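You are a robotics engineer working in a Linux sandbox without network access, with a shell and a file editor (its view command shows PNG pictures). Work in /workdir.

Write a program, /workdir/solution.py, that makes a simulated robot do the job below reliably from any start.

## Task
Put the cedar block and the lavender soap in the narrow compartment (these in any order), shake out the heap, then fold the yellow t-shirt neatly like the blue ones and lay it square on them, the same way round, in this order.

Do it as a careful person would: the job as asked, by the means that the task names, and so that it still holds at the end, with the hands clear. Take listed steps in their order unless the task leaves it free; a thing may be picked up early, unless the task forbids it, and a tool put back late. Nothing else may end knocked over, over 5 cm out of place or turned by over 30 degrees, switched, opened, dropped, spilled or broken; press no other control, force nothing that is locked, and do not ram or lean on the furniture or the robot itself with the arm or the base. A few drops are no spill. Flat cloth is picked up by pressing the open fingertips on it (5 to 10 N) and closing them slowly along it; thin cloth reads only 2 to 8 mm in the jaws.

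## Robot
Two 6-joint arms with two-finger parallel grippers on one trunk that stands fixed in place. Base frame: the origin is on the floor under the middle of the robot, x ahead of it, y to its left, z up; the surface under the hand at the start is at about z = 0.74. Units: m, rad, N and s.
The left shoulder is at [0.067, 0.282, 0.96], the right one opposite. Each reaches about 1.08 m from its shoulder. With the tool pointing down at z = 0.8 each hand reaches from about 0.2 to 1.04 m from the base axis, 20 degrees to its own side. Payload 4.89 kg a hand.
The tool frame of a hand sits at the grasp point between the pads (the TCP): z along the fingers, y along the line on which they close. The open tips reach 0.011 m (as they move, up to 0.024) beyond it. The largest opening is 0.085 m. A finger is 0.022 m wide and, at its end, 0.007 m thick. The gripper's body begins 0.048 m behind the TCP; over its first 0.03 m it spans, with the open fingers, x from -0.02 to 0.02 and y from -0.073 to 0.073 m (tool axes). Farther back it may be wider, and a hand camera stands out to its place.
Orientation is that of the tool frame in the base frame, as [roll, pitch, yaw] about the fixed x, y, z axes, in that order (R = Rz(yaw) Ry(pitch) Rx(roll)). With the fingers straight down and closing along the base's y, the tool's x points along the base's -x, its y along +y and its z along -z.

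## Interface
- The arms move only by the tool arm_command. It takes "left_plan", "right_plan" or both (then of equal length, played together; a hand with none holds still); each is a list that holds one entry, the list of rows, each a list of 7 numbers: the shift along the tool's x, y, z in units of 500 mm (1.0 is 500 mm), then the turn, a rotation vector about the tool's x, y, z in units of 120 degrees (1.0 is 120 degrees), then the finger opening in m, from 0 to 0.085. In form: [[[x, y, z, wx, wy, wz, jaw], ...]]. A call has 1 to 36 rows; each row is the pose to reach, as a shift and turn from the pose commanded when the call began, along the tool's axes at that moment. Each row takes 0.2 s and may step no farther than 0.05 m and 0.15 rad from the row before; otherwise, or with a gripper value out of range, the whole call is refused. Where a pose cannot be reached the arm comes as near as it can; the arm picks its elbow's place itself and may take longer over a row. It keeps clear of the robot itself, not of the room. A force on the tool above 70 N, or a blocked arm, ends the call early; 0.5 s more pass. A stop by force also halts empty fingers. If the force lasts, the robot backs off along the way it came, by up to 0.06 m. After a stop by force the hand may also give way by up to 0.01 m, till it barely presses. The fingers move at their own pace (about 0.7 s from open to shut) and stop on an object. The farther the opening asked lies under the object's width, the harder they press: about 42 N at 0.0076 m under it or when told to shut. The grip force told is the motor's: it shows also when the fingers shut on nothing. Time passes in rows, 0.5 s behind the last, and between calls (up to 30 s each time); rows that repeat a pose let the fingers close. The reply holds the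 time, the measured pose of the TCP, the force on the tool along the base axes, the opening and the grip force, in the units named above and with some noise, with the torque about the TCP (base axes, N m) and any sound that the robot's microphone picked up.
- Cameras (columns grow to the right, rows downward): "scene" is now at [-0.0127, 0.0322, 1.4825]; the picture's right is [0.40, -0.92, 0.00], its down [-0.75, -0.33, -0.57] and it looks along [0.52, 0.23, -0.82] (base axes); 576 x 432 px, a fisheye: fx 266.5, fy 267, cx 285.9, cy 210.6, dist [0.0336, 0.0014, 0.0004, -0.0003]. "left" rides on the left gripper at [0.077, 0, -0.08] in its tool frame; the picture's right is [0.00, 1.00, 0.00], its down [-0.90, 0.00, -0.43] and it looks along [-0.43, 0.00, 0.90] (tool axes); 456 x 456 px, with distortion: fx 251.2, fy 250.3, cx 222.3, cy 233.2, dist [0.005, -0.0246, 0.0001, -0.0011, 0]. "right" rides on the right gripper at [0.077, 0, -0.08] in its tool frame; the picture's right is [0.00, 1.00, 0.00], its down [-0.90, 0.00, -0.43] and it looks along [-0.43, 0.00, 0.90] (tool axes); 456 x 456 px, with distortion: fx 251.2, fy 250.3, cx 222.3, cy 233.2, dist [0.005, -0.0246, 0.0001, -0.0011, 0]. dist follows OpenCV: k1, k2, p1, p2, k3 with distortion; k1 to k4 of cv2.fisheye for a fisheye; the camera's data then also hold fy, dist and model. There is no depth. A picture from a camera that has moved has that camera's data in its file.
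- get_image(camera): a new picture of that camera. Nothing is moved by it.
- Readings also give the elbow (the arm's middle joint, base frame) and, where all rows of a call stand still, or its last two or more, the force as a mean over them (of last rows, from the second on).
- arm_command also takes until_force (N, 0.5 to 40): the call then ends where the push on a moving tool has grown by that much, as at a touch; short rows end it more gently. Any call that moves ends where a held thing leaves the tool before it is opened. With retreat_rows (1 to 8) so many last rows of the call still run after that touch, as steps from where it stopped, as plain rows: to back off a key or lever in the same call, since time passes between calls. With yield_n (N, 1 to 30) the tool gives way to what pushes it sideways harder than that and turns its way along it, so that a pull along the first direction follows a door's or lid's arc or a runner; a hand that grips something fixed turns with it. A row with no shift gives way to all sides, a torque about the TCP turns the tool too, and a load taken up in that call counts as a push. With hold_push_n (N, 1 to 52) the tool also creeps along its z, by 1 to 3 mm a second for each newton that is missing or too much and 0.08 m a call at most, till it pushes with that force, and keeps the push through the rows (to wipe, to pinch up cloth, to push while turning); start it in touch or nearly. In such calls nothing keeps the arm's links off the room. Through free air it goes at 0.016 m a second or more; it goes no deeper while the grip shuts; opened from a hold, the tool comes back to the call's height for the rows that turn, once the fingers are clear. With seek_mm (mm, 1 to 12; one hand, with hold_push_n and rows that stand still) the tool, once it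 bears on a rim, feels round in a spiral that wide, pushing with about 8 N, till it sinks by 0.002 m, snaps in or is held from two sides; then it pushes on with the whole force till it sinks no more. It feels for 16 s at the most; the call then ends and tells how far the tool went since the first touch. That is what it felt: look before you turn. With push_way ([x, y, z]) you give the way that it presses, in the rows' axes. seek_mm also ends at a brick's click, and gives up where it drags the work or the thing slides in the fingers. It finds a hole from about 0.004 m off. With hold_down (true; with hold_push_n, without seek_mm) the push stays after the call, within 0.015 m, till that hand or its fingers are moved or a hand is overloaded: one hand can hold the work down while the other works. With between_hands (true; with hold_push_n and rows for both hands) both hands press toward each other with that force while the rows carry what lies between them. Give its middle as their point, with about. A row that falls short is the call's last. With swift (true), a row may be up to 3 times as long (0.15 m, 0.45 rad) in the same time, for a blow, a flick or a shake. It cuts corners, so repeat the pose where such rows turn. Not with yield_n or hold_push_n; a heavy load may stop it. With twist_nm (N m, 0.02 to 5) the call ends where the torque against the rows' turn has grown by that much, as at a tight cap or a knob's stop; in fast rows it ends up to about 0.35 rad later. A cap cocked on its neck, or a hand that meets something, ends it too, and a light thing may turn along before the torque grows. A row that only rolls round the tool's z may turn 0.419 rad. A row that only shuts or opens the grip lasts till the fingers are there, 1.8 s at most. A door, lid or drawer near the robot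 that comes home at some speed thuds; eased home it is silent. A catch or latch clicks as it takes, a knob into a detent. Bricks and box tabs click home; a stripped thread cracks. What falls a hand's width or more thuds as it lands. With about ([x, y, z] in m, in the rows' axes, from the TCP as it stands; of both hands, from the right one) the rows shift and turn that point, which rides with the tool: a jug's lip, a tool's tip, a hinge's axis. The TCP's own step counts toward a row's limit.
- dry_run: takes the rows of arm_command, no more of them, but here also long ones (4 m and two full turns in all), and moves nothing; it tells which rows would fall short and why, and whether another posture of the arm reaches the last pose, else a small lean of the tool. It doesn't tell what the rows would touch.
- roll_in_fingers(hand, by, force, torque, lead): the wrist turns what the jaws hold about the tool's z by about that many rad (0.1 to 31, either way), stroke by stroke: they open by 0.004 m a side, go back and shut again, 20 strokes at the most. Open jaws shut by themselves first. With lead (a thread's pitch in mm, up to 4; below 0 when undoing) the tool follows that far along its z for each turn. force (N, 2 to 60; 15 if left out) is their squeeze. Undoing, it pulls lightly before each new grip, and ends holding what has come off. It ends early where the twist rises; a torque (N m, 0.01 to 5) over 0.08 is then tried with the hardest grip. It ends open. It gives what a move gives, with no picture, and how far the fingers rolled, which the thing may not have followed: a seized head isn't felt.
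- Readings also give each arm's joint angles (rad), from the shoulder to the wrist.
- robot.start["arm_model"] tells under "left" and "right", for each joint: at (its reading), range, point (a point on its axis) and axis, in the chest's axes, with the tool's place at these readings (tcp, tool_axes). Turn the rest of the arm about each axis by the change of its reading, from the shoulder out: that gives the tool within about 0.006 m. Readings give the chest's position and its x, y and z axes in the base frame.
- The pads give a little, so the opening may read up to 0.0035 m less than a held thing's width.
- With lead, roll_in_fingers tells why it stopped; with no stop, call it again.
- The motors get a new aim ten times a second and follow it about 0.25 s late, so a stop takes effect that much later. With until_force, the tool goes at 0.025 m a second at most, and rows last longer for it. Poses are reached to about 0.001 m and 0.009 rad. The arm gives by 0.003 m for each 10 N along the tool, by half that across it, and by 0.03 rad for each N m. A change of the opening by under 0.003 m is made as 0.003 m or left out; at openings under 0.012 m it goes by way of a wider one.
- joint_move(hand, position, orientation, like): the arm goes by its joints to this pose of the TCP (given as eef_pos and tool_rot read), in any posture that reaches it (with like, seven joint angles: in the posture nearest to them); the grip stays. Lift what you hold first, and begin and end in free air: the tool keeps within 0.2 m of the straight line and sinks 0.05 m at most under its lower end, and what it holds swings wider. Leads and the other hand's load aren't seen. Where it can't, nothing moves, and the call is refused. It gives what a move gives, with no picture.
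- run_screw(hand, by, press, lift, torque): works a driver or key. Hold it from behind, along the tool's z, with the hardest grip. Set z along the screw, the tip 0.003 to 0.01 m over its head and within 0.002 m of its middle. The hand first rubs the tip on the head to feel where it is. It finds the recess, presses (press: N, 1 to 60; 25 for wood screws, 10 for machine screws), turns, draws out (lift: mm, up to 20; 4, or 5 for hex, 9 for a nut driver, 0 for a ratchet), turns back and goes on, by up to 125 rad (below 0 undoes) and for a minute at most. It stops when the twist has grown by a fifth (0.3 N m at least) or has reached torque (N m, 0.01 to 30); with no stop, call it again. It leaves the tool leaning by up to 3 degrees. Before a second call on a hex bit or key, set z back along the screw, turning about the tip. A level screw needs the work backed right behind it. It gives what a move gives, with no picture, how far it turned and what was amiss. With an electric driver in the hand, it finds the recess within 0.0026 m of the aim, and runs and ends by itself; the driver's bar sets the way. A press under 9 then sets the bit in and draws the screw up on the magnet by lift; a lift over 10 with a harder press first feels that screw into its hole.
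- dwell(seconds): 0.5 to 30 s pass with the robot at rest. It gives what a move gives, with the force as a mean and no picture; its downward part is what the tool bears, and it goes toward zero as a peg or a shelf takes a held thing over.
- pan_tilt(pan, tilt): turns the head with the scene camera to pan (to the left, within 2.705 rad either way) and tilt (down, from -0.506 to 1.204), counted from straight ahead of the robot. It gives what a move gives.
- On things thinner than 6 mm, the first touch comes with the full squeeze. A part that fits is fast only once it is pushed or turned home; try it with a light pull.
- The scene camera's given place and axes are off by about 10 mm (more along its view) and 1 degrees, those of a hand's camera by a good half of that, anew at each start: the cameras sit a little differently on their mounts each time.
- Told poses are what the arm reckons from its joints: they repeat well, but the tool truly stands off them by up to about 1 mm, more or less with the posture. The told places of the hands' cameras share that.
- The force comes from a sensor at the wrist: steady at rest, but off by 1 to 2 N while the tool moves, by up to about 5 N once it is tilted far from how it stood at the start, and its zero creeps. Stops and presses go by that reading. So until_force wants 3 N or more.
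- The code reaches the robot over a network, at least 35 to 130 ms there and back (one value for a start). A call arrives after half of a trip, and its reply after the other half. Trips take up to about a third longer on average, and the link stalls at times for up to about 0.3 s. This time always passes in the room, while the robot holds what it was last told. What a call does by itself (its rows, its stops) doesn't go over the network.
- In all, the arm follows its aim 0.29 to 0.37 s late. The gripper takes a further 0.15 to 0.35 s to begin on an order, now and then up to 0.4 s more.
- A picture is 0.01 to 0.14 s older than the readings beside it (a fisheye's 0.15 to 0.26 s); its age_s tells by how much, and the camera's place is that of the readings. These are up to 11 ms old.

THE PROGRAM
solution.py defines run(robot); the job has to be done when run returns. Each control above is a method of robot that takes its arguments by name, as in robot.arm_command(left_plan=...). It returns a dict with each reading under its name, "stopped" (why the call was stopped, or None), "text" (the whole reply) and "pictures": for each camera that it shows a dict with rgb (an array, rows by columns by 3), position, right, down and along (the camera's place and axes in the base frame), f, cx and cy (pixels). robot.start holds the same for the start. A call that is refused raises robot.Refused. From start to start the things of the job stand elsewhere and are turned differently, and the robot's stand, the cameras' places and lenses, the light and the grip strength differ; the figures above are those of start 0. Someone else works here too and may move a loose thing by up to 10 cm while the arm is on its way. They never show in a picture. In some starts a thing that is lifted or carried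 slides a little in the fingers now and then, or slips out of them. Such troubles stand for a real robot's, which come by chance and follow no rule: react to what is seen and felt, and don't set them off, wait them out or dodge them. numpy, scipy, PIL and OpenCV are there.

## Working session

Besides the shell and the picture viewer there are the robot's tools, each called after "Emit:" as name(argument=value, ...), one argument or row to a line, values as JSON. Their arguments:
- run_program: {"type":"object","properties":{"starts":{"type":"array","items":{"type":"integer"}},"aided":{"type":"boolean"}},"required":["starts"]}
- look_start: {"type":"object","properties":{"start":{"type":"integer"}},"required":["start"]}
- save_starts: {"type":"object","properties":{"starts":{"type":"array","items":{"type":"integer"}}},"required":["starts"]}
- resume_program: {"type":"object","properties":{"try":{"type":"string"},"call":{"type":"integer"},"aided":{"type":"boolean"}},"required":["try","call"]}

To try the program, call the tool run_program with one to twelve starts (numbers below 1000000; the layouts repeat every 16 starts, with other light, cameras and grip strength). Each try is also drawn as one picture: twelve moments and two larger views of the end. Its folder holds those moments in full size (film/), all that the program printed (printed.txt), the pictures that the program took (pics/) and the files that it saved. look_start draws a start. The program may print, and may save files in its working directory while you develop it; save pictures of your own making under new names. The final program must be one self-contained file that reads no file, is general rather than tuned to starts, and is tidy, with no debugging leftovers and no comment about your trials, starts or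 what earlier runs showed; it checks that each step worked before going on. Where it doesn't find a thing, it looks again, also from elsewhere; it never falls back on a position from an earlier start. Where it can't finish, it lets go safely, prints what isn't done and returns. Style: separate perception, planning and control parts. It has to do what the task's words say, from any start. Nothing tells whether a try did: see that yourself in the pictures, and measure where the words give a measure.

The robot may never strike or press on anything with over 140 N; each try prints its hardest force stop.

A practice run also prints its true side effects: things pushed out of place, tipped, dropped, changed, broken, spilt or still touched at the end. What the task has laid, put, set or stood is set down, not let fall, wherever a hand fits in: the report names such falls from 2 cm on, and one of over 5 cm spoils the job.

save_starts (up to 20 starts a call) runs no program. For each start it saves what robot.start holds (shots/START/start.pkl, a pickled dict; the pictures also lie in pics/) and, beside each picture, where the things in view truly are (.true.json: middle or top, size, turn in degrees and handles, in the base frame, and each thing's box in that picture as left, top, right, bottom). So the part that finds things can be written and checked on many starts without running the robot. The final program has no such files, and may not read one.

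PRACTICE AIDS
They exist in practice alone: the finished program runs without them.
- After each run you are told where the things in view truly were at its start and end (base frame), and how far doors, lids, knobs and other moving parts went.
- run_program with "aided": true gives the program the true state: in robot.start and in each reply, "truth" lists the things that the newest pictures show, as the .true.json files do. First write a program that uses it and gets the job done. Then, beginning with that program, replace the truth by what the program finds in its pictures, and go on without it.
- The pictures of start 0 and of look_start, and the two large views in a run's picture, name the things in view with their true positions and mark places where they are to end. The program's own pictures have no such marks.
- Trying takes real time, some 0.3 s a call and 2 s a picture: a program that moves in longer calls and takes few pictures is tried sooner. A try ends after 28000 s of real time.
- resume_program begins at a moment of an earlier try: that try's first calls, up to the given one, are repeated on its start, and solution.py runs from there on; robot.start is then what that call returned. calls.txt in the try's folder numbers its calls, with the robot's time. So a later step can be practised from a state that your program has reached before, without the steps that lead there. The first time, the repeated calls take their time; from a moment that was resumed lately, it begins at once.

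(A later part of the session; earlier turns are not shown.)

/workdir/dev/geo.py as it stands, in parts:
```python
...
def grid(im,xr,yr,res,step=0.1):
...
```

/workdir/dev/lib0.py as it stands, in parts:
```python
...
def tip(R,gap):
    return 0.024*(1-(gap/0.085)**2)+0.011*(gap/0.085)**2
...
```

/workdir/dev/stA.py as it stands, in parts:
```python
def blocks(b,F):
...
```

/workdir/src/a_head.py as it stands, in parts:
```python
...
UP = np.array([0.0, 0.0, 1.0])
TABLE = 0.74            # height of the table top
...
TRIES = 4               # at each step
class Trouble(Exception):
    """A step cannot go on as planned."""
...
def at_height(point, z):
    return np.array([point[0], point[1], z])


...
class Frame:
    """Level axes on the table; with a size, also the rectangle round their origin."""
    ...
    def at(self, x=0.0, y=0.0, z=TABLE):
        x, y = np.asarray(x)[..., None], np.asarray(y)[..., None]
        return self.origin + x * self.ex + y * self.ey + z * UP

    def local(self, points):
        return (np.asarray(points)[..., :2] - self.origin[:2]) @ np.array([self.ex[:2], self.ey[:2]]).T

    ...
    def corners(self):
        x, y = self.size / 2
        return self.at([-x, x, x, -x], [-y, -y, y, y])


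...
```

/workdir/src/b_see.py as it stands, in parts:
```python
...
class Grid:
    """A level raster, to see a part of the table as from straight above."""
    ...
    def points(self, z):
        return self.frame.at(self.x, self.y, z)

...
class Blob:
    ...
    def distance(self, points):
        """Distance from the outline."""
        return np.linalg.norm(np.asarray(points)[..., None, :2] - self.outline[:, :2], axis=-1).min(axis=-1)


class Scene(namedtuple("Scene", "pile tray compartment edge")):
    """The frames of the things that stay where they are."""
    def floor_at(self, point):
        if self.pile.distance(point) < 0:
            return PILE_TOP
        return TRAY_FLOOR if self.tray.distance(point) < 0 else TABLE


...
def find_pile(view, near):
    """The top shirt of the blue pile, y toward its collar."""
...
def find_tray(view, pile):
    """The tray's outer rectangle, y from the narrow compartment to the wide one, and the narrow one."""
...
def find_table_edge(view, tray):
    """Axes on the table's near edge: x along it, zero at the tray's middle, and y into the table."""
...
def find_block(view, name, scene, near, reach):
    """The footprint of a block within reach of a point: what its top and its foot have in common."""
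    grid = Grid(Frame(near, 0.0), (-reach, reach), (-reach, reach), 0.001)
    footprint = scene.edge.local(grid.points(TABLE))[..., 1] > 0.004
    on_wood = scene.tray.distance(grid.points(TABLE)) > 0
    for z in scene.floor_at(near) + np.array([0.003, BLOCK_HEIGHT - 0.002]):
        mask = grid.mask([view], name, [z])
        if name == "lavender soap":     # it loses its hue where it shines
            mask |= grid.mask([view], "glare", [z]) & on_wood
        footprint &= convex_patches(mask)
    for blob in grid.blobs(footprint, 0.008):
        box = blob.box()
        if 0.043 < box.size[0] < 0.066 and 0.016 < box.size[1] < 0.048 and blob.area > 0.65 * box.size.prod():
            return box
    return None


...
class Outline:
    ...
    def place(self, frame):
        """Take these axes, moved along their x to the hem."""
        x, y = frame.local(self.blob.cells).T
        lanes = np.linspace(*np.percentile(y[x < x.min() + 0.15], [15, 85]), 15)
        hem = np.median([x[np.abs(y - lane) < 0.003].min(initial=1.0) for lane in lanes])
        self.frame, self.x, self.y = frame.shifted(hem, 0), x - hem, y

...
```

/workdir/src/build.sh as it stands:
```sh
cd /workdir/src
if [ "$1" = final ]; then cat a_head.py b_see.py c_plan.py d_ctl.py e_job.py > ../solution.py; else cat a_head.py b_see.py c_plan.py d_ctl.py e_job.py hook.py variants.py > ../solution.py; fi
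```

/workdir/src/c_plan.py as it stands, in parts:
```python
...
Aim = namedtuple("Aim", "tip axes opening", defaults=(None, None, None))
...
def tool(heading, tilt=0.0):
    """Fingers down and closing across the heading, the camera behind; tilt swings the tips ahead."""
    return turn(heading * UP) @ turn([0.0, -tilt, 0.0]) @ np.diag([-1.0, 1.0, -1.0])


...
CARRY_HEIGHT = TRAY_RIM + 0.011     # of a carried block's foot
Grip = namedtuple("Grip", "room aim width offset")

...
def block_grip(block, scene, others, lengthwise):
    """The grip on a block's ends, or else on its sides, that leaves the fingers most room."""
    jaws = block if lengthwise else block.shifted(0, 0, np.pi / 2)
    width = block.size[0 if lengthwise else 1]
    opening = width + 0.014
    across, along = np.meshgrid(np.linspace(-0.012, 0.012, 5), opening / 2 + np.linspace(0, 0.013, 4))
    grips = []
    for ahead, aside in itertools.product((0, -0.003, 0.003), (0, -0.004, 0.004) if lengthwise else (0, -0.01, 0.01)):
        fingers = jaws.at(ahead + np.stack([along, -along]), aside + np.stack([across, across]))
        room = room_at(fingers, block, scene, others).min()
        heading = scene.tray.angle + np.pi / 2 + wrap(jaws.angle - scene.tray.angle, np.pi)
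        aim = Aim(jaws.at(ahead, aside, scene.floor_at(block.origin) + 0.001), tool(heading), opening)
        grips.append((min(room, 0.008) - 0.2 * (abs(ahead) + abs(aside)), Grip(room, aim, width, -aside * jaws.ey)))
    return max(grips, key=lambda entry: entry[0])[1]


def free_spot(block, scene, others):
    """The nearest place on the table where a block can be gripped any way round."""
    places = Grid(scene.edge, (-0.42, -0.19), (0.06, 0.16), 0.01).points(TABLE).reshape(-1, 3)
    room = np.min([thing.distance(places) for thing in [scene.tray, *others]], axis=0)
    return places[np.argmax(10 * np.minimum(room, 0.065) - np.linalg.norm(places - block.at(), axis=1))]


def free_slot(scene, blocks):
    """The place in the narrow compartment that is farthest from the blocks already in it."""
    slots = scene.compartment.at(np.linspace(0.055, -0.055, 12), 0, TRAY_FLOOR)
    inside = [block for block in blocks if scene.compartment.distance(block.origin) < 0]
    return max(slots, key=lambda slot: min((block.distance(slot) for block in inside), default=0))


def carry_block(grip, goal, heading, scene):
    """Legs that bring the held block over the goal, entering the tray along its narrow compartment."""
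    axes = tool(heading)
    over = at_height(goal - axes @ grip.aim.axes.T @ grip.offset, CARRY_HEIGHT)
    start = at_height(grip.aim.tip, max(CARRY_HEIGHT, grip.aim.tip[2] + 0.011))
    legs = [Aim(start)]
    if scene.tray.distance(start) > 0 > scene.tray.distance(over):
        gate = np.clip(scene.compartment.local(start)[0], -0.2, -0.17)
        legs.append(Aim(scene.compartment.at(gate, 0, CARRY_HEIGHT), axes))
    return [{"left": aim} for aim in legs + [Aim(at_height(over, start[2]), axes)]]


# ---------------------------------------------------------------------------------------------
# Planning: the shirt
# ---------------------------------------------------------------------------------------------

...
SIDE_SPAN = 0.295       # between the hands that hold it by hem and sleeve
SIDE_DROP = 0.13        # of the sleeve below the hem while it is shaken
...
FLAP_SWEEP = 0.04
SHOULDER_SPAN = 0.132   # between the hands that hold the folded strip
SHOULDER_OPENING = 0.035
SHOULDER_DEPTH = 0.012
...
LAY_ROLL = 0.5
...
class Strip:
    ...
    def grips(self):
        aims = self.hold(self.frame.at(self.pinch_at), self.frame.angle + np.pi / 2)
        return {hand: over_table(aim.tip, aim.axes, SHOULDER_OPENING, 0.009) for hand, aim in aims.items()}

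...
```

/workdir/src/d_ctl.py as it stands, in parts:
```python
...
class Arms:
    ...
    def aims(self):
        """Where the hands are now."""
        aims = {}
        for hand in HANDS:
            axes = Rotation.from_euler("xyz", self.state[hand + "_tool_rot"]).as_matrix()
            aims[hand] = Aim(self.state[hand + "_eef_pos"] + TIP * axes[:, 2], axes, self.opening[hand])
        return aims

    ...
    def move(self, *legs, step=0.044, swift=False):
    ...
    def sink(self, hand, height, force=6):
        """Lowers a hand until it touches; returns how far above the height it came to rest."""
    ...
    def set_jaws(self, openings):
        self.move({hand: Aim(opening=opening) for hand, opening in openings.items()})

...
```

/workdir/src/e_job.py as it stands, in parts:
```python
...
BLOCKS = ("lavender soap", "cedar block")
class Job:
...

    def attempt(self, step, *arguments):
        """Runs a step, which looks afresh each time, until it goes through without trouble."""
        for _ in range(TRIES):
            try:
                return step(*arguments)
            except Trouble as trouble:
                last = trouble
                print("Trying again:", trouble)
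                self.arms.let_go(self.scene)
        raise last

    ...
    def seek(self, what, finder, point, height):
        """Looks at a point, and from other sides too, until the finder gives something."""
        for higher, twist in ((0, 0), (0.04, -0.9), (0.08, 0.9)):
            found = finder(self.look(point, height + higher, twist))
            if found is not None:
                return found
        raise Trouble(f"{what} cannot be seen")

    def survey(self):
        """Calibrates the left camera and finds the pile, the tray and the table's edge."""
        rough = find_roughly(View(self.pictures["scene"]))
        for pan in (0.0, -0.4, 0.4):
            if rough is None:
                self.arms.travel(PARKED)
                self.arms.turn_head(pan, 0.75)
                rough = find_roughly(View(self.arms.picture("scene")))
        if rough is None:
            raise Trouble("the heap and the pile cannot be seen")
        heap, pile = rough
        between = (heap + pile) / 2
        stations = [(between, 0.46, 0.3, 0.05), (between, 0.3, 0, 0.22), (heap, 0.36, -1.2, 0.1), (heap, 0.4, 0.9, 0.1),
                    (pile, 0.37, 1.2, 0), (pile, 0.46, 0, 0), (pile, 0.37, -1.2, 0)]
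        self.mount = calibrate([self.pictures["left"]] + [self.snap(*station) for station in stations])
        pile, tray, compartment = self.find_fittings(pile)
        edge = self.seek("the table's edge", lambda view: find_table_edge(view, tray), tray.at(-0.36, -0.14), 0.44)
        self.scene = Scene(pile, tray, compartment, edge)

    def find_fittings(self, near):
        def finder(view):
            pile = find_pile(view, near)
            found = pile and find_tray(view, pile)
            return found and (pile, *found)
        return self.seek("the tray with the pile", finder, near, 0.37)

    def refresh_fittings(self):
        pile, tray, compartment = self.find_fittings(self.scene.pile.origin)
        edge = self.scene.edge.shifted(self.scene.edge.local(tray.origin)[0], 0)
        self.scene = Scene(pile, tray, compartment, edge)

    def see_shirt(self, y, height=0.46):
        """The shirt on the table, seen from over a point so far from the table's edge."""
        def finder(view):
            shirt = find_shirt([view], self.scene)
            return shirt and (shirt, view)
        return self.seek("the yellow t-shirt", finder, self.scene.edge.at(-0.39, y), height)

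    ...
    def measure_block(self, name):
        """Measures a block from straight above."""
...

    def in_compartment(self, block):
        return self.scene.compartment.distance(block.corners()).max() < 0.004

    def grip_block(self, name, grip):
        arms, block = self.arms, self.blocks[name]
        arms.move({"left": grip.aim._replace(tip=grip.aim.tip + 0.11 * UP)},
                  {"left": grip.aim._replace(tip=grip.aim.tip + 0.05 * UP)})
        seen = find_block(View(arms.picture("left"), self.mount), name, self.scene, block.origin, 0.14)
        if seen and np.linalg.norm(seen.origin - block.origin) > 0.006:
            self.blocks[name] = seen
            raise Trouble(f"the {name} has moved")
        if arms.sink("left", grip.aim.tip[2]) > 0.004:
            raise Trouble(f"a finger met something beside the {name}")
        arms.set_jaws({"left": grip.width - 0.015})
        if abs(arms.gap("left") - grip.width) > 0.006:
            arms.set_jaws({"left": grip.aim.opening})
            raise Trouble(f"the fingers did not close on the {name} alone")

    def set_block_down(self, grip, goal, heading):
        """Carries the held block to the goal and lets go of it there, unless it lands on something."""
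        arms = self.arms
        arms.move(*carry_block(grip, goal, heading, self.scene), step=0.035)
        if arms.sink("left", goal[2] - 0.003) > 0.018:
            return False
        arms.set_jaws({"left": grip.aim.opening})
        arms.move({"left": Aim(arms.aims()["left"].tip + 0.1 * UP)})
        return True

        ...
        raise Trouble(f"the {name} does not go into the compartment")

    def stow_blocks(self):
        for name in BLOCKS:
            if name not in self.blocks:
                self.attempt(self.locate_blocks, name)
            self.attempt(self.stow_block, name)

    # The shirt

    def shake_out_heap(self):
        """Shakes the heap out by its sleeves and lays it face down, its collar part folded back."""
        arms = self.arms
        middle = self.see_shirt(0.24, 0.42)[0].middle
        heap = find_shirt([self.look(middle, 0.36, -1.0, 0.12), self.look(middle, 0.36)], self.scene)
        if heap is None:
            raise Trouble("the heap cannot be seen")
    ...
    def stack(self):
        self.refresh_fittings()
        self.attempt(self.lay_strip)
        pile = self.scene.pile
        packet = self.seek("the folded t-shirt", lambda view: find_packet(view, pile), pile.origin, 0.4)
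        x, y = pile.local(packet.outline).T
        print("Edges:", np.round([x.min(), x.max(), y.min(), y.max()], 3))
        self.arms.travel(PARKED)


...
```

```bash
cd /workdir/src; python - <<'E'
s=open('b_see.py').read()
s=s.replace('''    footprint = scene.edge.local(grid.points(TABLE))[..., 1] > 0.004
''','''    along, inward = np.moveaxis(scene.edge.local(grid.points(TABLE)), -1, 0)
    footprint = (inward > 0.004) & (along < scene.tray.size[0] / 2)
''')
open('b_see.py','w').write(s)

s=open('e_job.py').read()
a=s.index('        pile, tray, compartment = self.find_fittings(pile)'); b=s.index('    def see_shirt')
s=s[:a]+'''        pile = self.see_pile(pile)
        tray, compartment = self.seek("the tray", lambda view: find_tray(view, pile), pile.origin, 0.37)
        edge = self.seek("the table's edge", lambda view: find_table_edge(view, tray), tray.at(-0.36, -0.14), 0.44)
        self.scene = Scene(pile, tray, compartment, edge)

    def see_pile(self, near):
        return self.seek("the blue pile", lambda view: find_pile(view, near), near, 0.37)

'''+s[b:]
a=s.index('    def in_compartment'); b=s.index('    def grip_block')
s=s[:a]+s[b:]
a=s.index('    def set_block_down'); b=s.index('    # The shirt')
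s=s[:a]+'''    def set_block_down(self, name, grip, place):
        """Carries the held block to its place and lets go of it there, unless it lands on something."""
        arms, floor = self.arms, self.scene.floor_at(place.origin)
        arms.move(*carry_block(grip, arms.aims()["left"].tip, place, self.scene), step=0.035)
        if arms.sink("left", floor - 0.003) > 0.018:
            return False
        arms.set_jaws({"left": grip.aim.opening})
        arms.move({"left": Aim(arms.aims()["left"].tip + 0.1 * UP)})
        self.blocks[name] = place
        return True

    def stow_block(self, name):
        """Puts a block in the compartment, by way of a free spot if its ends cannot be gripped."""
        scene = self.scene
        for _ in range(TRIES):
            block = self.measure_block(name)
            neighbours = [other for key, other in self.blocks.items() if key != name]
            others = neighbours + ([self.heap] if self.heap else [])
            ends, sides = (block_grip(block, scene, others, lengthwise) for lengthwise in (True, False))
            if in_compartment(block, scene) and (leaves_room(block, scene) or ends.room < 0.002):
                return
            grip = ends if ends.room > min(0.002, sides.room) else sides
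            self.grip_block(name, grip)
            places = [free_slot(scene, neighbours)] * (grip is ends) + [free_spot(block, scene, others)]
            if not any(self.set_block_down(name, grip, place) for place in places):
                raise Trouble(f"there is no room to set the {name} down")
        raise Trouble(f"the {name} does not go into the compartment")

    def stow_blocks(self):
        for name in BLOCKS * 2:
            if name not in self.blocks:
                self.attempt(self.locate_blocks, name)
            if not in_compartment(self.blocks[name], self.scene):
                self.attempt(self.stow_block, name, tries=2 * TRIES)

'''+s[b:]
s=s.replace('''    def attempt(self, step, *arguments):''','''    def attempt(self, step, *arguments, tries=TRIES):''').replace('''        for _ in range(TRIES):
            try:''','''        for _ in range(tries):
            try:''')
s=s.replace('''        self.refresh_fittings()
''','''        self.scene = self.scene._replace(pile=self.attempt(self.see_pile, self.scene.pile.origin))
''')
open('e_job.py','w').write(s)

s=open('c_plan.py').read()
s=s.replace('Grip = namedtuple("Grip", "room aim width offset")','''Grip = namedtuple("Grip", "room aim width offset twist")


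def in_compartment(block, scene):
    return scene.compartment.distance(block.corners()).max() < 0.004


def leaves_room(block, scene):
    """Whether a block lies far enough toward an end of the compartment for another to go in."""
    return abs(scene.compartment.local(block.origin)[0]) > 0.035''')
s=s.replace('''        grips.append((min(room, 0.008) - 0.2 * (abs(ahead) + abs(aside)), Grip(room, aim, width, -aside * jaws.ey)))
''','''        grip = Grip(room, aim, width, -aside * jaws.ey, np.pi / 2 if lengthwise else np.pi)
        grips.append((min(room, 0.008) - 0.2 * (abs(ahead) + abs(aside)), grip))
''')
a=s.index('def free_spot'); b=s.index('# ----',a)
s=s[:a]+'''def free_spot(block, scene, others):
    """The nearest place on the table where a block can be gripped any way round."""
    spots = Grid(scene.edge, (-0.42, -0.19), (0.06, 0.16), 0.01).points(TABLE).reshape(-1, 3)
    room = np.min([thing.distance(spots) for thing in [scene.tray, *others]], axis=0)
    spot = spots[np.argmax(10 * np.minimum(room, 0.065) - np.linalg.norm(spots - block.at(), axis=1))]
    return Frame(spot, scene.tray.angle, block.size)


def free_slot(scene, blocks):
    """The place in the narrow compartment that is farthest from the blocks already in it."""
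    slots = scene.compartment.at(np.linspace(0.055, -0.055, 12))
    inside = [block for block in blocks if scene.compartment.distance(block.origin) < 0]
    slot = max(slots, key=lambda slot: min((block.distance(slot) for block in inside), default=0))
    return Frame(slot, scene.tray.angle)


def carry_block(grip, tip, place, scene):
    """Legs that bring the held block over its place, entering the tray along the narrow compartment."""
    axes = tool(place.angle + grip.twist)
    start = at_height(tip, max(CARRY_HEIGHT, tip[2] + 0.011))
    over = at_height(place.origin - axes @ grip.aim.axes.T @ grip.offset, start[2])
    legs = [Aim(start)]
    if scene.tray.distance(start) > 0 > scene.tray.distance(over):
        gate = np.clip(scene.compartment.local(start)[0], -0.2, -0.17)
        legs.append(Aim(scene.compartment.at(gate, 0, CARRY_HEIGHT), axes))
    return [{"left": aim} for aim in legs + [Aim(over, axes)]]


'''+s[b:]
open('c_plan.py','w').write(s)
E
cat > variants.py <<'E'
VARIANTS = {0: dict(LAY_ROLL=0.9), 2: dict(SHOULDER_OPENING=0.028, SHOULDER_DEPTH=0.008), 3: dict(SIDE_DROP=0.09, LAY_ROLL=0.9, SHOULDER_OPENING=0.028, SHOULDER_DEPTH=0.008),
 5: dict(SIDE_DROP=0.09), 6: dict(SIDE_DROP=0.09, SHOULDER_SPAN=0.15), 7: dict(SIDE_SPAN=0.285), 8: dict(LAY_ROLL=0.0, SIDE_SPAN=0.305), 11: dict(SIDE_SPAN=0.285, SHOULDER_SPAN=0.15), 13: dict(SIDE_DROP=0.05), 15: dict(FLAP_SWEEP=0.02)}
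E
bash build.sh; cd ../dev; sed -n 1,60p mock2.py; python mock2.py 0 4 13 2>&1 | tail -12
```

```text
"""kinematic stand-in that replays real pictures, chosen by the calling step"""
import sys,glob,pickle,json,os,traceback,time,numpy as np
sys.path.insert(0,'/workdir/dev')
from scipy.spatial.transform import Rotation as Rot
import lib0,geo
os.makedirs('/tmp/mock',exist_ok=True); os.chdir('/tmp/mock')
class Mock:
    class Refused(Exception): pass
    def __init__(s,k,ns):
        s.k=k; s.ns=ns; s.start=pickle.load(open(f'/workdir/shots/{k}/start.pkl','rb'))
        s.start['truth']=json.load(open(f'/workdir/shots/{k}/pics/000_scene.true.json'))['things']
        s.st=dict(s.start); s.n=0; s.sv=[geo.loadpic(f) for f in sorted(glob.glob(f'/workdir/runs/012_start{k+16}/pics/*_left.png'))]
        s.start['pictures']['left']=s.sv[0]; s.i=0; s.c=0
        def cloth(k): return [f for f in sorted(glob.glob(f'/workdir/runs/011_start{k}/pics/*_left.png')) if json.load(open(f[:-4]+'.json'))['position'][2]>1.05 and '000_' not in f][-5:]
        s.own=[f for f in sorted(glob.glob(f'/workdir/runs/011_start{k}/pics/*_left.png')) if json.load(open(f[:-4]+'.json'))['position'][2]>1.1 and '000_' not in f][:1]
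        s.cl=[geo.loadpic(f) for f in cloth(1)]
    def moved(s,p):
        """a picture of layout 1 carried over to this layout's table edge"""
        E={1:(-0.232,0.02)}; o,ex,ey=geo.trayframe(1); a1=np.arctan2(ex[1],ex[0])+0.02; o1=np.r_[o+ey*(-0.232+0.008),0]
        e=s.ns['_J']['job'].scene.edge; R=Rot.from_euler('z',e.angle-a1).as_matrix()
        return {**p,'position':e.origin+R@(p['position']-o1),**{k:R@p[k] for k in ('right','down','along')}}
    def arm_command(s,**k):
        s.n+=1; where=[f.name for f in traceback.extract_stack() if hasattr(s.ns['Job'],f.name)][-1]
        for h in ('left','right'):
            if h+'_plan' not in k: continue
            rows=k[h+'_plan'][0]; assert 1<=len(rows)<=36; json.dumps(k)
            p0=np.array(s.st[h+'_eef_pos']); R0=Rot.from_euler('xyz',s.st[h+'_tool_rot']).as_matrix(); pp,RR=p0,R0
            m=3 if k.get('swift') else 1; worst=0; j=0; low=9
            for r in rows:
                p=p0+R0@np.array(r[:3])*0.5; R=R0@Rot.from_rotvec(np.array(r[3:6])*np.radians(120)).as_matrix()
                assert np.linalg.norm(p-pp)<=0.05*m+1e-9 and Rot.from_matrix(RR.T@R).magnitude()<=0.15*m+1e-9 and 0<=r[6]<=0.085,(where,h,r)
                st,j6,_=lib0.posture(h,p,R); worst=max(worst,st); j=max(j,abs(j6)); pp,RR=p,R; low=min(low,(p+R@[0.077,0,-0.088])[2])
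            if worst>0.814 or j>2.95 or low<0.772: print('  !!',where,h,'reach %.3f j6 %.2f cam %.3f'%(worst,j,low))
            s.st[h+'_eef_pos']=list(pp); s.st[h+'_tool_rot']=list(Rot.from_matrix(RR).as_euler('xyz'))
            s.st[h+'_finger_gap']=max(0.003,rows[-1][6]) if not(where=='grip_block' and rows[-1][6]<0.04 and len(rows)==1) else rows[-1][6]+0.015
        s.st['clock']+=0.2*len(rows)+0.5
        return dict(s.st)
    def get_image(s,camera):
        st=[f.name for f in traceback.extract_stack()]; J=s.ns['_J']['job']
        if camera!='left': p=s.start['pictures'][camera]
        elif 'find_fittings' in st: p=s.sv[4]
        elif 'survey' in st and 'seek' in st: p=s.sv[1]
        elif 'survey' in st: s.i+=1; p=s.sv[s.i]
        elif 'stow_blocks' in st: p=s.sv[6]
        elif 'shake_out_heap' in st: s.c+=1; p=s.sv[7+s.c%2]
        elif 'shake_out_by_side' in st: p=geo.loadpic(s.own[0])
        elif 'fold_side' in st: s.i+=1; p=s.moved(s.cl[1 if s.i==8 else 2])
        elif 'lies_flat' in st: p=s.moved(s.cl[1])
        elif 'lay_strip' in st: p=s.moved(s.cl[3])
        else: p=s.moved(s.cl[4])
        return {**s.st,'pictures':{camera:p}}
    def pan_tilt(s,pan,tilt): return dict(s.st)
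for k in map(int,sys.argv[1:]):
    ns={}; exec(open('/workdir/solution.py').read(),ns); t=time.time()
    if os.path.exists('log.txt'): os.remove('log.txt')
    ns['Job'].in_compartment=lambda s,b:s.arms.state.get('_x',0) or any(f.line.startswith('if self.in_compartment(self.m') if f.line else False for f in []) or sys._getframe(1).f_locals.get('slot') is not None
    m=Mock(k,ns); print('==',k); ns['run'](m); print('  clock',round(m.st['clock']),'calls',m.n,'cpu',round(time.time()-t))
    os.system(f"cp log.txt log{k}.txt; grep -E 'PINCH|GRIP' log.txt")
Trying again: the lavender soap does not go into the compartment
Trying again: the lavender soap does not go into the compartment
Trying again: the lavender soap does not go into the compartment
Trying again: the lavender soap does not go into the compartment
Trying again: the lavender soap does not go into the compartment
EXC  976, in play
  File "/workdir/dev/mock2.py", line 23, in arm_command
    s.n+=1; where=[f.name for f in traceback.extract_stack() if hasattr(s.ns['Job'],f.name)][-1]
                  ~~~~~~~~~~~~~~~~~~~~~~~~~~~~~~~~~~~~~~~~~~~~~~~~~~~~~~~~~~~~~~~~~~~~~~~~~~^^^^
IndexError: list index out of range

  clock 651 calls 330 cpu 15
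```

```bash
cd /workdir/dev; python - <<'E'
s=open('mock2.py').read()
s=s.replace("if hasattr(s.ns['Job'],f.name)][-1]","if hasattr(s.ns['Job'],f.name) or f.name=='run'][-1]")
s=s.replace("""        elif 'find_fittings' in st: p=s.sv[4]
""","""        elif 'see_pile' in st or sys._getframe(4).f_locals.get('what')=='the tray': p=s.sv[4]
""")
import re
a=s.index("    ns['Job'].in_compartment="); b=s.index("    m=Mock")
s=s[:a]+"""    mb=ns['Job'].measure_block; done={}
    sd=ns['Job'].set_block_down
    def setd(j,name,grip,place):
        r=sd(j,name,grip,place); done[name]=ns['Frame'](place.origin,place.angle,(0.05,0.033)); return r
    def meas(j,name):
        b=mb(j,name); j.blocks.update(done); return j.blocks[name]
    ns['Job'].set_block_down=setd; ns['Job'].measure_block=meas
"""+s[b:]
s=s.replace("elif 'stow_blocks' in st: p=s.sv[6]","""elif 'grip_block' in st: p={**s.sv[6],'rgb':s.sv[6]['rgb']*0}
        elif 'stow_blocks' in st: p=s.sv[6]""")
open('mock2.py','w').write(s)
E
python mock2.py 0 4 13 2>&1 | tail -40 | cut -c1-170
```

```text
   GRIP lavender soap [0.545 0.067 0.   ] [0.054 0.036] room 0.029 width 0.054 [-0.  0.  0.]
   GRIP cedar block [0.618 0.112 0.   ] [0.05  0.032] room 0.097 width 0.050 [-0.  0.  0.]
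   PINCH left [-0.462  0.219] twist -0.00 tilt 0.00 right [-0.285  0.336] twist 0.00 tilt 0.00
   PINCH left [-0.568  0.186] twist 0.00 tilt 0.00 right [-0.38  0.05] twist 0.00 tilt 0.00
   PINCH left [-0.549  0.055] twist -0.00 tilt 0.00 right [-0.27   0.028] twist 0.00 tilt 0.00
   PINCH left [-0.581  0.266] twist -0.00 tilt 0.00 right [-0.318  0.334] twist 0.00 tilt 0.00
   GRIP lavender soap [0.656 0.116 0.   ] [0.054 0.035] room 0.009 width 0.054 [-0.  0.  0.]
   GRIP cedar block [0.781 0.162 0.   ] [0.05  0.032] room 0.008 width 0.050 [-0.  0.  0.]
   PINCH left [-0.435  0.195] twist 0.00 tilt 0.00 right [-0.246  0.289] twist 0.00 tilt 0.00
   PINCH left [-0.521  0.209] twist 0.00 tilt 0.20 right [-0.361  0.056] twist 0.10 tilt 0.30
   PINCH left [-0.536  0.055] twist 0.00 tilt 0.00 right [-0.261  0.028] twist 0.00 tilt 0.00
   PINCH left [-0.569  0.262] twist -0.50 tilt 0.65 right [-0.309  0.33 ] twist 0.00 tilt 0.30
   GRIP lavender soap [0.655 0.097 0.   ] [0.054 0.034] room 0.034 width 0.034 [-0. -0.  0.]
   GRIP lavender soap [0.708 0.073 0.   ] [0.05  0.033] room 0.021 width 0.050 [ 0. -0.  0.]
   GRIP cedar block [0.708 0.157 0.   ] [0.049 0.032] room 0.089 width 0.049 [-0. -0.  0.]
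   PINCH left [-0.392  0.267] twist 0.10 tilt 0.25 right [-0.2    0.347] twist 0.00 tilt 0.00
   PINCH left [-0.527  0.225] twist -0.10 tilt 0.25 right [-0.369  0.065] twist 0.00 tilt 0.35
   PINCH left [-0.538  0.045] twist -0.00 tilt 0.00 right [-0.256  0.018] twist 0.00 tilt 0.00
   PINCH left [-0.571  0.26 ] twist -0.50 tilt 0.60 right [-0.306  0.33 ] twist 0.00 tilt 0.25
== 0
Edges: [-0.106  0.142 -0.074  0.14 ]
Done.
  clock 175 calls 87 cpu 6
== 4
Edges: [-0.11   0.128 -0.07   0.134]
Done.
  clock 182 calls 88 cpu 6
== 13
Edges: [-0.118  0.128 -0.08   0.134]
Done.
  clock 203 calls 97 cpu 6
```

Emit:
run_program(
  starts=[48,49,50,51,52,53,54,55,56,59,61,63],
  aided=true,
)

```text
start 48: the program ran to its end; ended at 278 s after 137 calls; force stops 0; side effects: none; picture: runs/014_start48/film.png
truly, at the start (base frame, m): cedar block middle [0.618, 0.112, 0.75], turned 67.0 degrees; narrow compartment top [0.392, -0.103, 0.745], turned -132.0 degrees; lavender soap middle [0.545, 0.067, 0.75], turned 77.0 degrees; yellow t-shirt middle [0.794, 0.017, 0.772], its own corners (two of the hem, then the upper outer ends) [[0.736, 0.072, 0.741], [0.792, 0.024, 0.741], [0.755, -0.087, 0.741], [0.812, 0.11, 0.741]], the middle of its top edge [0.834, -0.06, 0.745], 21% lying open; folded blue t-shirt middle [0.514, -0.209, 0.776], turned -131.0 degrees; folded blue t-shirt middle [0.52, -0.217, 0.755], turned -132.0 degrees; wardrobe tray middle [0.493, -0.192, 0.755], turned -132.0 degrees
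truly, at the end (base frame, m): cedar block middle [0.429, -0.059, 0.755], turned 49.0 degrees; narrow compartment top [0.392, -0.103, 0.745], turned -132.0 degrees; lavender soap middle [0.356, -0.142, 0.755], turned 49.0 degrees; yellow t-shirt middle [0.5, -0.199, 0.806], its own corners (two of the hem, then the upper outer ends) [[0.592, -0.127, 0.78], [0.541, -0.241, 0.789], [0.454, -0.237, 0.811], [0.526, -0.096, 0.76]], the middle of its top edge [0.567, -0.266, 0.81], 24% lying open; folded blue t-shirt middle [0.514, -0.209, 0.776], turned -131.0 degrees; folded blue t-shirt middle [0.52, -0.217, 0.755], turned -132.0 degrees; wardrobe tray middle [0.493, -0.192, 0.755], turned -132.0 degrees
Edges: [-0.11   0.1   -0.118  0.096]
Done.

start 49: the program ran to its end; ended at 235 s after 123 calls; force stops 0; side effects: none; picture: runs/014_start49/film.png
truly, at the start (base frame, m): cedar block middle [0.611, 0.071, 0.75], turned -70.0 degrees; narrow compartment top [0.366, -0.137, 0.745], turned -136.0 degrees; lavender soap middle [0.49, 0.037, 0.75], turned 25.0 degrees; yellow t-shirt middle [0.725, -0.039, 0.772], its own corners (two of the hem, then the upper outer ends) [[0.666, 0.014, 0.741], [0.723, -0.031, 0.741], [0.69, -0.144, 0.741], [0.74, 0.055, 0.741]], the middle of its top edge [0.768, -0.114, 0.745], 20% lying open; folded blue t-shirt middle [0.478, -0.253, 0.776], turned -136.0 degrees; folded blue t-shirt middle [0.48, -0.262, 0.755], turned -137.0 degrees; battery pack middle [0.971, -0.454, 0.807], turned -42.0 degrees; wardrobe tray middle [0.459, -0.235, 0.755], turned -136.0 degrees; cordless stapler trigger middle [1.067, -0.39, 0.807], slid to -0.0 (shut 0.0, open 0.007); cordless stapler middle [1.052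, -0.402, 0.807], turned -42.0 degrees; cotton rag middle [0.99, -0.567, 0.783], its own corners [[0.978, -0.648, 0.779], [0.984, -0.645, 0.782], [0.984, -0.644, 0.784], [0.977, -0.643, 0.785]], 26% lying open
truly, at the end (base frame, m): cedar block middle [0.405, -0.097, 0.755], turned -137.0 degrees; narrow compartment top [0.366, -0.137, 0.745], turned -136.0 degrees; lavender soap middle [0.326, -0.173, 0.755], turned 44.0 degrees; yellow t-shirt middle [0.468, -0.241, 0.808], its own corners (two of the hem, then the upper outer ends) [[0.563, -0.255, 0.788], [0.487, -0.322, 0.788], [0.412, -0.285, 0.806], [0.454, -0.246, 0.826]], the middle of its top edge [0.526, -0.316, 0.788], 23% lying open; folded blue t-shirt middle [0.478, -0.253, 0.776], turned -136.0 degrees; folded blue t-shirt middle [0.48, -0.262, 0.755], turned -137.0 degrees; wardrobe tray middle [0.459, -0.235, 0.755], turned -136.0 degrees
truly, parts that move: cordless stapler trigger slides from 0 (shut) to 7 (open) mm: -0 at the start, -0 to -0 on the way, -0 at the end
Edges: [-0.102  0.092 -0.102  0.092]
Done.

start 50: the program ran to its end; ended at 246 s after 131 calls; force stops 0; side effects: none; picture: runs/014_start50/film.png
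truly, at the start (base frame, m): cedar block middle [0.54, 0.027, 0.75], turned 78.0 degrees; narrow compartment top [0.357, -0.138, 0.745], turned -135.0 degrees; lavender soap middle [0.449, 0.035, 0.75], turned -147.0 degrees; yellow t-shirt middle [0.727, -0.076, 0.772], its own corners (two of the hem, then the upper outer ends) [[0.655, -0.043, 0.741], [0.723, -0.07, 0.741], [0.725, -0.187, 0.741], [0.714, 0.017, 0.741]], the middle of its top edge [0.79, -0.135, 0.745], 21% lying open; folded blue t-shirt middle [0.473, -0.251, 0.776], turned -134.0 degrees; folded blue t-shirt middle [0.475, -0.259, 0.755], turned -136.0 degrees; wardrobe tray middle [0.453, -0.233, 0.755], turned -135.0 degrees
truly, at the end (base frame, m): cedar block middle [0.396, -0.099, 0.755], turned 46.0 degrees; narrow compartment top [0.357, -0.138, 0.745], turned -135.0 degrees; lavender soap middle [0.318, -0.176, 0.755], turned -136.0 degrees; yellow t-shirt middle [0.452, -0.231, 0.803], its own corners (two of the hem, then the upper outer ends) [[0.546, -0.192, 0.778], [0.488, -0.307, 0.788], [0.38, -0.211, 0.814], [0.489, -0.128, 0.79]], the middle of its top edge [0.532, -0.313, 0.788], 30% lying open; folded blue t-shirt middle [0.473, -0.251, 0.776], turned -134.0 degrees; folded blue t-shirt middle [0.475, -0.259, 0.755], turned -136.0 degrees; wardrobe tray middle [0.453, -0.233, 0.755], turned -135.0 degrees
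Trying again: the left hand holds no cloth
Edges: [-0.116  0.13  -0.112  0.092]
Done.

start 51: the program ran to its end; ended at 285 s after 135 calls; force stops 0; side effects: none; picture: runs/014_start51/film.png
truly, at the start (base frame, m): cedar block middle [0.67, 0.174, 0.75], turned -63.0 degrees; narrow compartment top [0.472, -0.02, 0.745], turned -138.0 degrees; lavender soap middle [0.629, 0.1, 0.75], turned -24.0 degrees; yellow t-shirt middle [0.858, 0.056, 0.772], its own corners (two of the hem, then the upper outer ends) [[0.782, 0.081, 0.741], [0.853, 0.061, 0.741], [0.867, -0.054, 0.741], [0.835, 0.147, 0.741]], the middle of its top edge [0.927, 0.004, 0.745], 21% lying open; folded blue t-shirt middle [0.582, -0.139, 0.776], turned -137.0 degrees; folded blue t-shirt middle [0.582, -0.149, 0.755], turned -139.0 degrees; wardrobe tray middle [0.563, -0.12, 0.755], turned -138.0 degrees
truly, at the end (base frame, m): cedar block middle [0.514, 0.017, 0.755], turned -138.0 degrees; narrow compartment top [0.472, -0.02, 0.745], turned -138.0 degrees; lavender soap middle [0.433, -0.057, 0.755], turned 42.0 degrees; yellow t-shirt middle [0.768, 0.226, 0.748], its own corners (two of the hem, then the upper outer ends) [[0.903, 0.41, 0.758], [0.937, 0.357, 0.755], [0.725, 0.186, 0.771], [0.709, 0.138, 0.758]], the middle of its top edge [0.632, 0.087, 0.742], 45% lying open; folded blue t-shirt middle [0.582, -0.139, 0.776], turned -137.0 degrees; wardrobe tray middle [0.563, -0.12, 0.755], turned -138.0 degrees; folded blue t-shirt middle [0.582, -0.149, 0.755], turned -139.0 degrees
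Trying again: the left hand holds no cloth
Trying again: the left hand holds no cloth
Trying again: the left hand holds no cloth
Trying again: the left hand holds no cloth
Stopped: the left hand holds no cloth. Not done: lay it folded and square on the pile

start 52: the program ran to its end; ended at 257 s after 134 calls; force stops 0; side effects: none; picture: runs/014_start52/film.png
truly, at the start (base frame, m): cedar block middle [0.781, 0.162, 0.75], turned -173.0 degrees; narrow compartment top [0.539, -0.03, 0.745], turned -134.0 degrees; lavender soap middle [0.656, 0.116, 0.75], turned -107.0 degrees; yellow t-shirt middle [0.897, 0.095, 0.772], its own corners (two of the hem, then the upper outer ends) [[0.847, 0.156, 0.741], [0.896, 0.103, 0.741], [0.847, -0.003, 0.741], [0.927, 0.185, 0.741]], the middle of its top edge [0.929, 0.014, 0.745], 21% lying open; folded blue t-shirt middle [0.656, -0.142, 0.776], turned -134.0 degrees; folded blue t-shirt middle [0.659, -0.151, 0.755], turned -135.0 degrees; wardrobe tray middle [0.636, -0.125, 0.755], turned -134.0 degrees
truly, at the end (base frame, m): cedar block middle [0.58, 0.01, 0.755], turned -134.0 degrees; narrow compartment top [0.539, -0.03, 0.745], turned -134.0 degrees; lavender soap middle [0.501, -0.067, 0.755], turned 46.0 degrees; yellow t-shirt middle [0.642, -0.117, 0.805], its own corners (two of the hem, then the upper outer ends) [[0.711, -0.072, 0.759], [0.648, -0.214, 0.788], [0.573, -0.154, 0.814], [0.654, -0.076, 0.818]], the middle of its top edge [0.692, -0.214, 0.788], 28% lying open
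Edges: [-0.12   0.108 -0.104  0.088]
Done.

start 53: the program ran to its end; ended at 238 s after 124 calls; force stops 0; side effects: none; picture: runs/014_start53/film.png
truly, at the start (base frame, m): cedar block middle [0.637, 0.164, 0.75], turned 113.0 degrees; narrow compartment top [0.428, -0.067, 0.745], turned -135.0 degrees; lavender soap middle [0.589, 0.05, 0.75], turned -176.0 degrees; yellow t-shirt middle [0.819, 0.003, 0.772], its own corners (two of the hem, then the upper outer ends) [[0.776, 0.07, 0.741], [0.818, 0.011, 0.741], [0.757, -0.088, 0.741], [0.859, 0.089, 0.741]], the middle of its top edge [0.84, -0.081, 0.745], 21% lying open; folded blue t-shirt middle [0.543, -0.18, 0.776], turned -134.0 degrees; folded blue t-shirt middle [0.546, -0.189, 0.755], turned -136.0 degrees; wardrobe tray middle [0.523, -0.163, 0.755], turned -135.0 degrees
truly, at the end (base frame, m): cedar block middle [0.468, -0.028, 0.755], turned 46.0 degrees; narrow compartment top [0.428, -0.067, 0.745], turned -135.0 degrees; lavender soap middle [0.389, -0.105, 0.755], turned -135.0 degrees; yellow t-shirt middle [0.534, -0.17, 0.809], its own corners (two of the hem, then the upper outer ends) [[0.579, -0.085, 0.781], [0.552, -0.272, 0.792], [0.488, -0.189, 0.815], [0.552, -0.105, 0.811]], the middle of its top edge [0.586, -0.245, 0.798], 22% lying open; folded blue t-shirt middle [0.543, -0.18, 0.776], turned -134.0 degrees; folded blue t-shirt middle [0.546, -0.189, 0.755], turned -136.0 degrees; wardrobe tray middle [0.523, -0.163, 0.755], turned -135.0 degrees
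Edges: [-0.12   0.098 -0.082  0.102]
Done.

start 54: the program ran to its end; ended at 169 s after 105 calls; force stops 0; side effects: none; picture: runs/014_start54/film.png
truly, at the start (base frame, m): cedar block middle [0.724, 0.251, 0.75], turned -46.0 degrees; narrow compartment top [0.479, 0.038, 0.745], turned -133.0 degrees; lavender soap middle [0.649, 0.198, 0.75], turned 57.0 degrees; yellow t-shirt middle [0.884, 0.127, 0.772], its own corners (two of the hem, then the upper outer ends) [[0.848, 0.198, 0.741], [0.884, 0.134, 0.741], [0.813, 0.042, 0.741], [0.933, 0.208, 0.741]], the middle of its top edge [0.896, 0.041, 0.745], 21% lying open; folded blue t-shirt middle [0.597, -0.072, 0.776], turned -133.0 degrees; folded blue t-shirt middle [0.602, -0.081, 0.755], turned -134.0 degrees; wardrobe tray middle [0.577, -0.055, 0.755], turned -133.0 degrees
truly, at the end (base frame, m): cedar block middle [0.516, 0.08, 0.755], turned -133.0 degrees; narrow compartment top [0.479, 0.038, 0.745], turned -133.0 degrees; lavender soap middle [0.442, -0.002, 0.755], turned 47.0 degrees; yellow t-shirt middle [0.825, 0.116, 0.751], its own corners (two of the hem, then the upper outer ends) [[0.862, -0.111, 0.756], [0.954, 0.117, 0.749], [0.7, 0.236, 0.748], [0.975, 0.171, 0.741]], the middle of its top edge [0.746, 0.273, 0.745], 44% lying open
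Trying again: the cedar block has moved
Trying again: stopped in row 4 (left hand): the held thing left the tool; the commanded pose is now the measured one
Trying again: the shirt has not come open
Trying again: the shirt has not come open
Trying again: the shirt has not come open
Trying again: the shirt has not come open
Stopped: the shirt has not come open. Not done: shake out the heap; fold the t-shirt's sides; lay it folded and square on the pile

start 55: the program ran to its end; ended at 239 s after 124 calls; force stops 0; side effects: none; picture: runs/014_start55/film.png
truly, at the start (base frame, m): cedar block middle [0.658, 0.113, 0.75], turned -138.0 degrees; narrow compartment top [0.474, -0.116, 0.745], turned -136.0 degrees; lavender soap middle [0.56, 0.048, 0.75], turned 157.0 degrees; yellow t-shirt middle [0.84, -0.05, 0.772], its own corners (two of the hem, then the upper outer ends) [[0.797, 0.017, 0.741], [0.84, -0.042, 0.741], [0.778, -0.142, 0.741], [0.88, 0.036, 0.741]], the middle of its top edge [0.861, -0.134, 0.745], 21% lying open; folded blue t-shirt middle [0.589, -0.23, 0.776], turned -135.0 degrees; folded blue t-shirt middle [0.591, -0.239, 0.755], turned -136.0 degrees; wardrobe tray middle [0.569, -0.212, 0.755], turned -136.0 degrees
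truly, at the end (base frame, m): cedar block middle [0.514, -0.076, 0.755], turned -136.0 degrees; narrow compartment top [0.474, -0.116, 0.745], turned -136.0 degrees; lavender soap middle [0.436, -0.154, 0.755], turned -136.0 degrees; yellow t-shirt middle [0.582, -0.222, 0.804], its own corners (two of the hem, then the upper outer ends) [[0.67, -0.172, 0.755], [0.593, -0.314, 0.788], [0.538, -0.291, 0.8], [0.599, -0.141, 0.807]], the middle of its top edge [0.644, -0.301, 0.788], 27% lying open; folded blue t-shirt middle [0.589, -0.23, 0.776], turned -135.0 degrees; folded blue t-shirt middle [0.591, -0.239, 0.755], turned -136.0 degrees; wardrobe tray middle [0.569, -0.212, 0.755], turned -136.0 degrees
Edges: [-0.12   0.112 -0.088  0.118]
Done.

start 56: the program ran to its end; ended at 137 s after 73 calls; force stops 0; side effects: none; picture: runs/014_start56/film.png
truly, at the start (base frame, m): cedar block middle [0.68, 0.296, 0.75], turned 78.0 degrees; narrow compartment top [0.462, 0.085, 0.745], turned -139.0 degrees; lavender soap middle [0.593, 0.216, 0.75], turned 6.0 degrees; yellow t-shirt middle [0.792, 0.139, 0.772], its own corners (two of the hem, then the upper outer ends) [[0.737, 0.197, 0.741], [0.79, 0.146, 0.741], [0.748, 0.037, 0.741], [0.815, 0.23, 0.741]], the middle of its top edge [0.828, 0.06, 0.745], 21% lying open; folded blue t-shirt middle [0.569, -0.036, 0.776], turned -138.0 degrees; folded blue t-shirt middle [0.569, -0.046, 0.755], turned -139.0 degrees; wardrobe tray middle [0.55, -0.017, 0.755], turned -139.0 degrees
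truly, at the end (base frame, m): cedar block middle [0.502, 0.121, 0.755], turned 42.0 degrees; narrow compartment top [0.462, 0.085, 0.745], turned -139.0 degrees; lavender soap middle [0.42, 0.048, 0.755], turned 41.0 degrees; yellow t-shirt middle [0.866, 0.152, 0.749], its own corners (two of the hem, then the upper outer ends) [[1.002, 0.346, 0.748], [0.999, 0.032, 0.741], [0.835, -0.065, 0.749], [0.712, 0.336, 0.741]], the middle of its top edge [0.897, 0.163, 0.748], 61% lying open; wardrobe tray middle [0.55, -0.017, 0.755], turned -139.0 degrees; folded blue t-shirt middle [0.569, -0.036, 0.776], turned -138.0 degrees; folded blue t-shirt middle [0.569, -0.046, 0.755], turned -139.0 degrees
Trying again: a hand did not get to its place
Stopped: a move was refused (row 1 steps farther than a row can; nothing moved). Not done: shake out the heap; fold the t-shirt's sides; lay it folded and square on the pile

start 59: the program ran to its end; ended at 295 s after 135 calls; force stops 0; side effects: none; picture: runs/014_start59/film.png
truly, at the start (base frame, m): cedar block middle [0.633, 0.161, 0.75], turned 73.0 degrees; narrow compartment top [0.448, -0.049, 0.745], turned -140.0 degrees; lavender soap middle [0.608, 0.076, 0.75], turned 124.0 degrees; yellow t-shirt middle [0.838, 0.004, 0.772], its own corners (two of the hem, then the upper outer ends) [[0.762, 0.027, 0.741], [0.833, 0.009, 0.741], [0.849, -0.106, 0.741], [0.813, 0.095, 0.741]], the middle of its top edge [0.908, -0.047, 0.745], 20% lying open; folded blue t-shirt middle [0.553, -0.172, 0.776], turned -139.0 degrees; folded blue t-shirt middle [0.552, -0.183, 0.755], turned -141.0 degrees; wardrobe tray middle [0.535, -0.153, 0.755], turned -140.0 degrees
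truly, at the end (base frame, m): cedar block middle [0.49, -0.012, 0.755], turned 40.0 degrees; narrow compartment top [0.448, -0.049, 0.745], turned -140.0 degrees; lavender soap middle [0.406, -0.082, 0.755], turned 40.0 degrees; yellow t-shirt middle [0.754, 0.184, 0.749], its own corners (two of the hem, then the upper outer ends) [[0.891, 0.382, 0.756], [0.898, 0.293, 0.755], [0.745, 0.072, 0.747], [0.736, 0.089, 0.759]], the middle of its top edge [0.664, 0.098, 0.76], 46% lying open; folded blue t-shirt middle [0.553, -0.172, 0.776], turned -139.0 degrees; wardrobe tray middle [0.535, -0.153, 0.755], turned -140.0 degrees; folded blue t-shirt middle [0.552, -0.183, 0.755], turned -141.0 degrees
Trying again: the left hand holds no cloth
Trying again: the left hand holds no cloth
Trying again: the left hand holds no cloth
Trying again: the left hand holds no cloth
Stopped: the left hand holds no cloth. Not done: lay it folded and square on the pile

start 61: the program ran to its end; ended at 193 s after 111 calls; force stops 0; side effects: none; picture: runs/014_start61/film.png
truly, at the start (base frame, m): cedar block middle [0.709, 0.156, 0.75], turned 170.0 degrees; narrow compartment top [0.534, -0.032, 0.745], turned -135.0 degrees; lavender soap middle [0.656, 0.097, 0.75], turned 45.0 degrees; yellow t-shirt middle [0.91, 0.015, 0.772], its own corners (two of the hem, then the upper outer ends) [[0.865, 0.08, 0.741], [0.91, 0.023, 0.741], [0.852, -0.079, 0.741], [0.948, 0.102, 0.741]], the middle of its top edge [0.935, -0.068, 0.745], 21% lying open; folded blue t-shirt middle [0.649, -0.145, 0.776], turned -134.0 degrees; wardrobe tray middle [0.629, -0.127, 0.755], turned -135.0 degrees; folded blue t-shirt middle [0.652, -0.153, 0.755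], turned -136.0 degrees
truly, at the end (base frame, m): cedar block middle [0.575, 0.009, 0.755], turned -135.0 degrees; narrow compartment top [0.534, -0.032, 0.745], turned -135.0 degrees; lavender soap middle [0.495, -0.067, 0.755], turned 45.0 degrees; yellow t-shirt middle [0.872, 0.169, 0.747], its own corners (two of the hem, then the upper outer ends) [[0.87, 0.427, 0.741], [1.092, 0.269, 0.742], [0.913, 0.036, 0.741], [0.654, 0.184, 0.752]], the middle of its top edge [0.869, 0.075, 0.753], 75% lying open
Trying again: the right hand holds no cloth
Trying again: the hands cannot reach both places on the shirt
Trying again: the hands cannot reach both places on the shirt
Trying again: the hands cannot reach both places on the shirt
Stopped: the hands cannot reach both places on the shirt. Not done: shake out the heap; fold the t-shirt's sides; lay it folded and square on the pile

start 63: the program ran to its end; ended at 242 s after 129 calls; force stops 0; side effects: none; picture: runs/014_start63/film.png
truly, at the start (base frame, m): cedar block middle [0.596, 0.191, 0.75], turned -5.0 degrees; narrow compartment top [0.397, -0.018, 0.745], turned -135.0 degrees; lavender soap middle [0.531, 0.117, 0.75], turned 136.0 degrees; yellow t-shirt middle [0.79, 0.094, 0.772], its own corners (two of the hem, then the upper outer ends) [[0.738, 0.154, 0.741], [0.788, 0.101, 0.741], [0.742, -0.006, 0.741], [0.817, 0.184, 0.741]], the middle of its top edge [0.823, 0.014, 0.745], 21% lying open; folded blue t-shirt middle [0.513, -0.13, 0.776], turned -134.0 degrees; folded blue t-shirt middle [0.516, -0.138, 0.755], turned -135.0 degrees; wardrobe tray middle [0.493, -0.112, 0.755], turned -135.0 degrees
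truly, at the end (base frame, m): cedar block middle [0.434, 0.021, 0.755], turned 45.0 degrees; narrow compartment top [0.397, -0.018, 0.745], turned -135.0 degrees; lavender soap middle [0.358, -0.057, 0.755], turned -134.0 degrees; yellow t-shirt middle [0.504, -0.119, 0.806], its own corners (two of the hem, then the upper outer ends) [[0.579, -0.088, 0.791], [0.544, -0.2, 0.788], [0.439, -0.165, 0.802], [0.52, -0.044, 0.799]], the middle of its top edge [0.56, -0.195, 0.82], 23% lying open; folded blue t-shirt middle [0.513, -0.13, 0.776], turned -134.0 degrees; folded blue t-shirt middle [0.516, -0.138, 0.755], turned -135.0 degrees
Trying again: the lavender soap has moved
Edges: [-0.116  0.09  -0.096  0.094]
Done.
```

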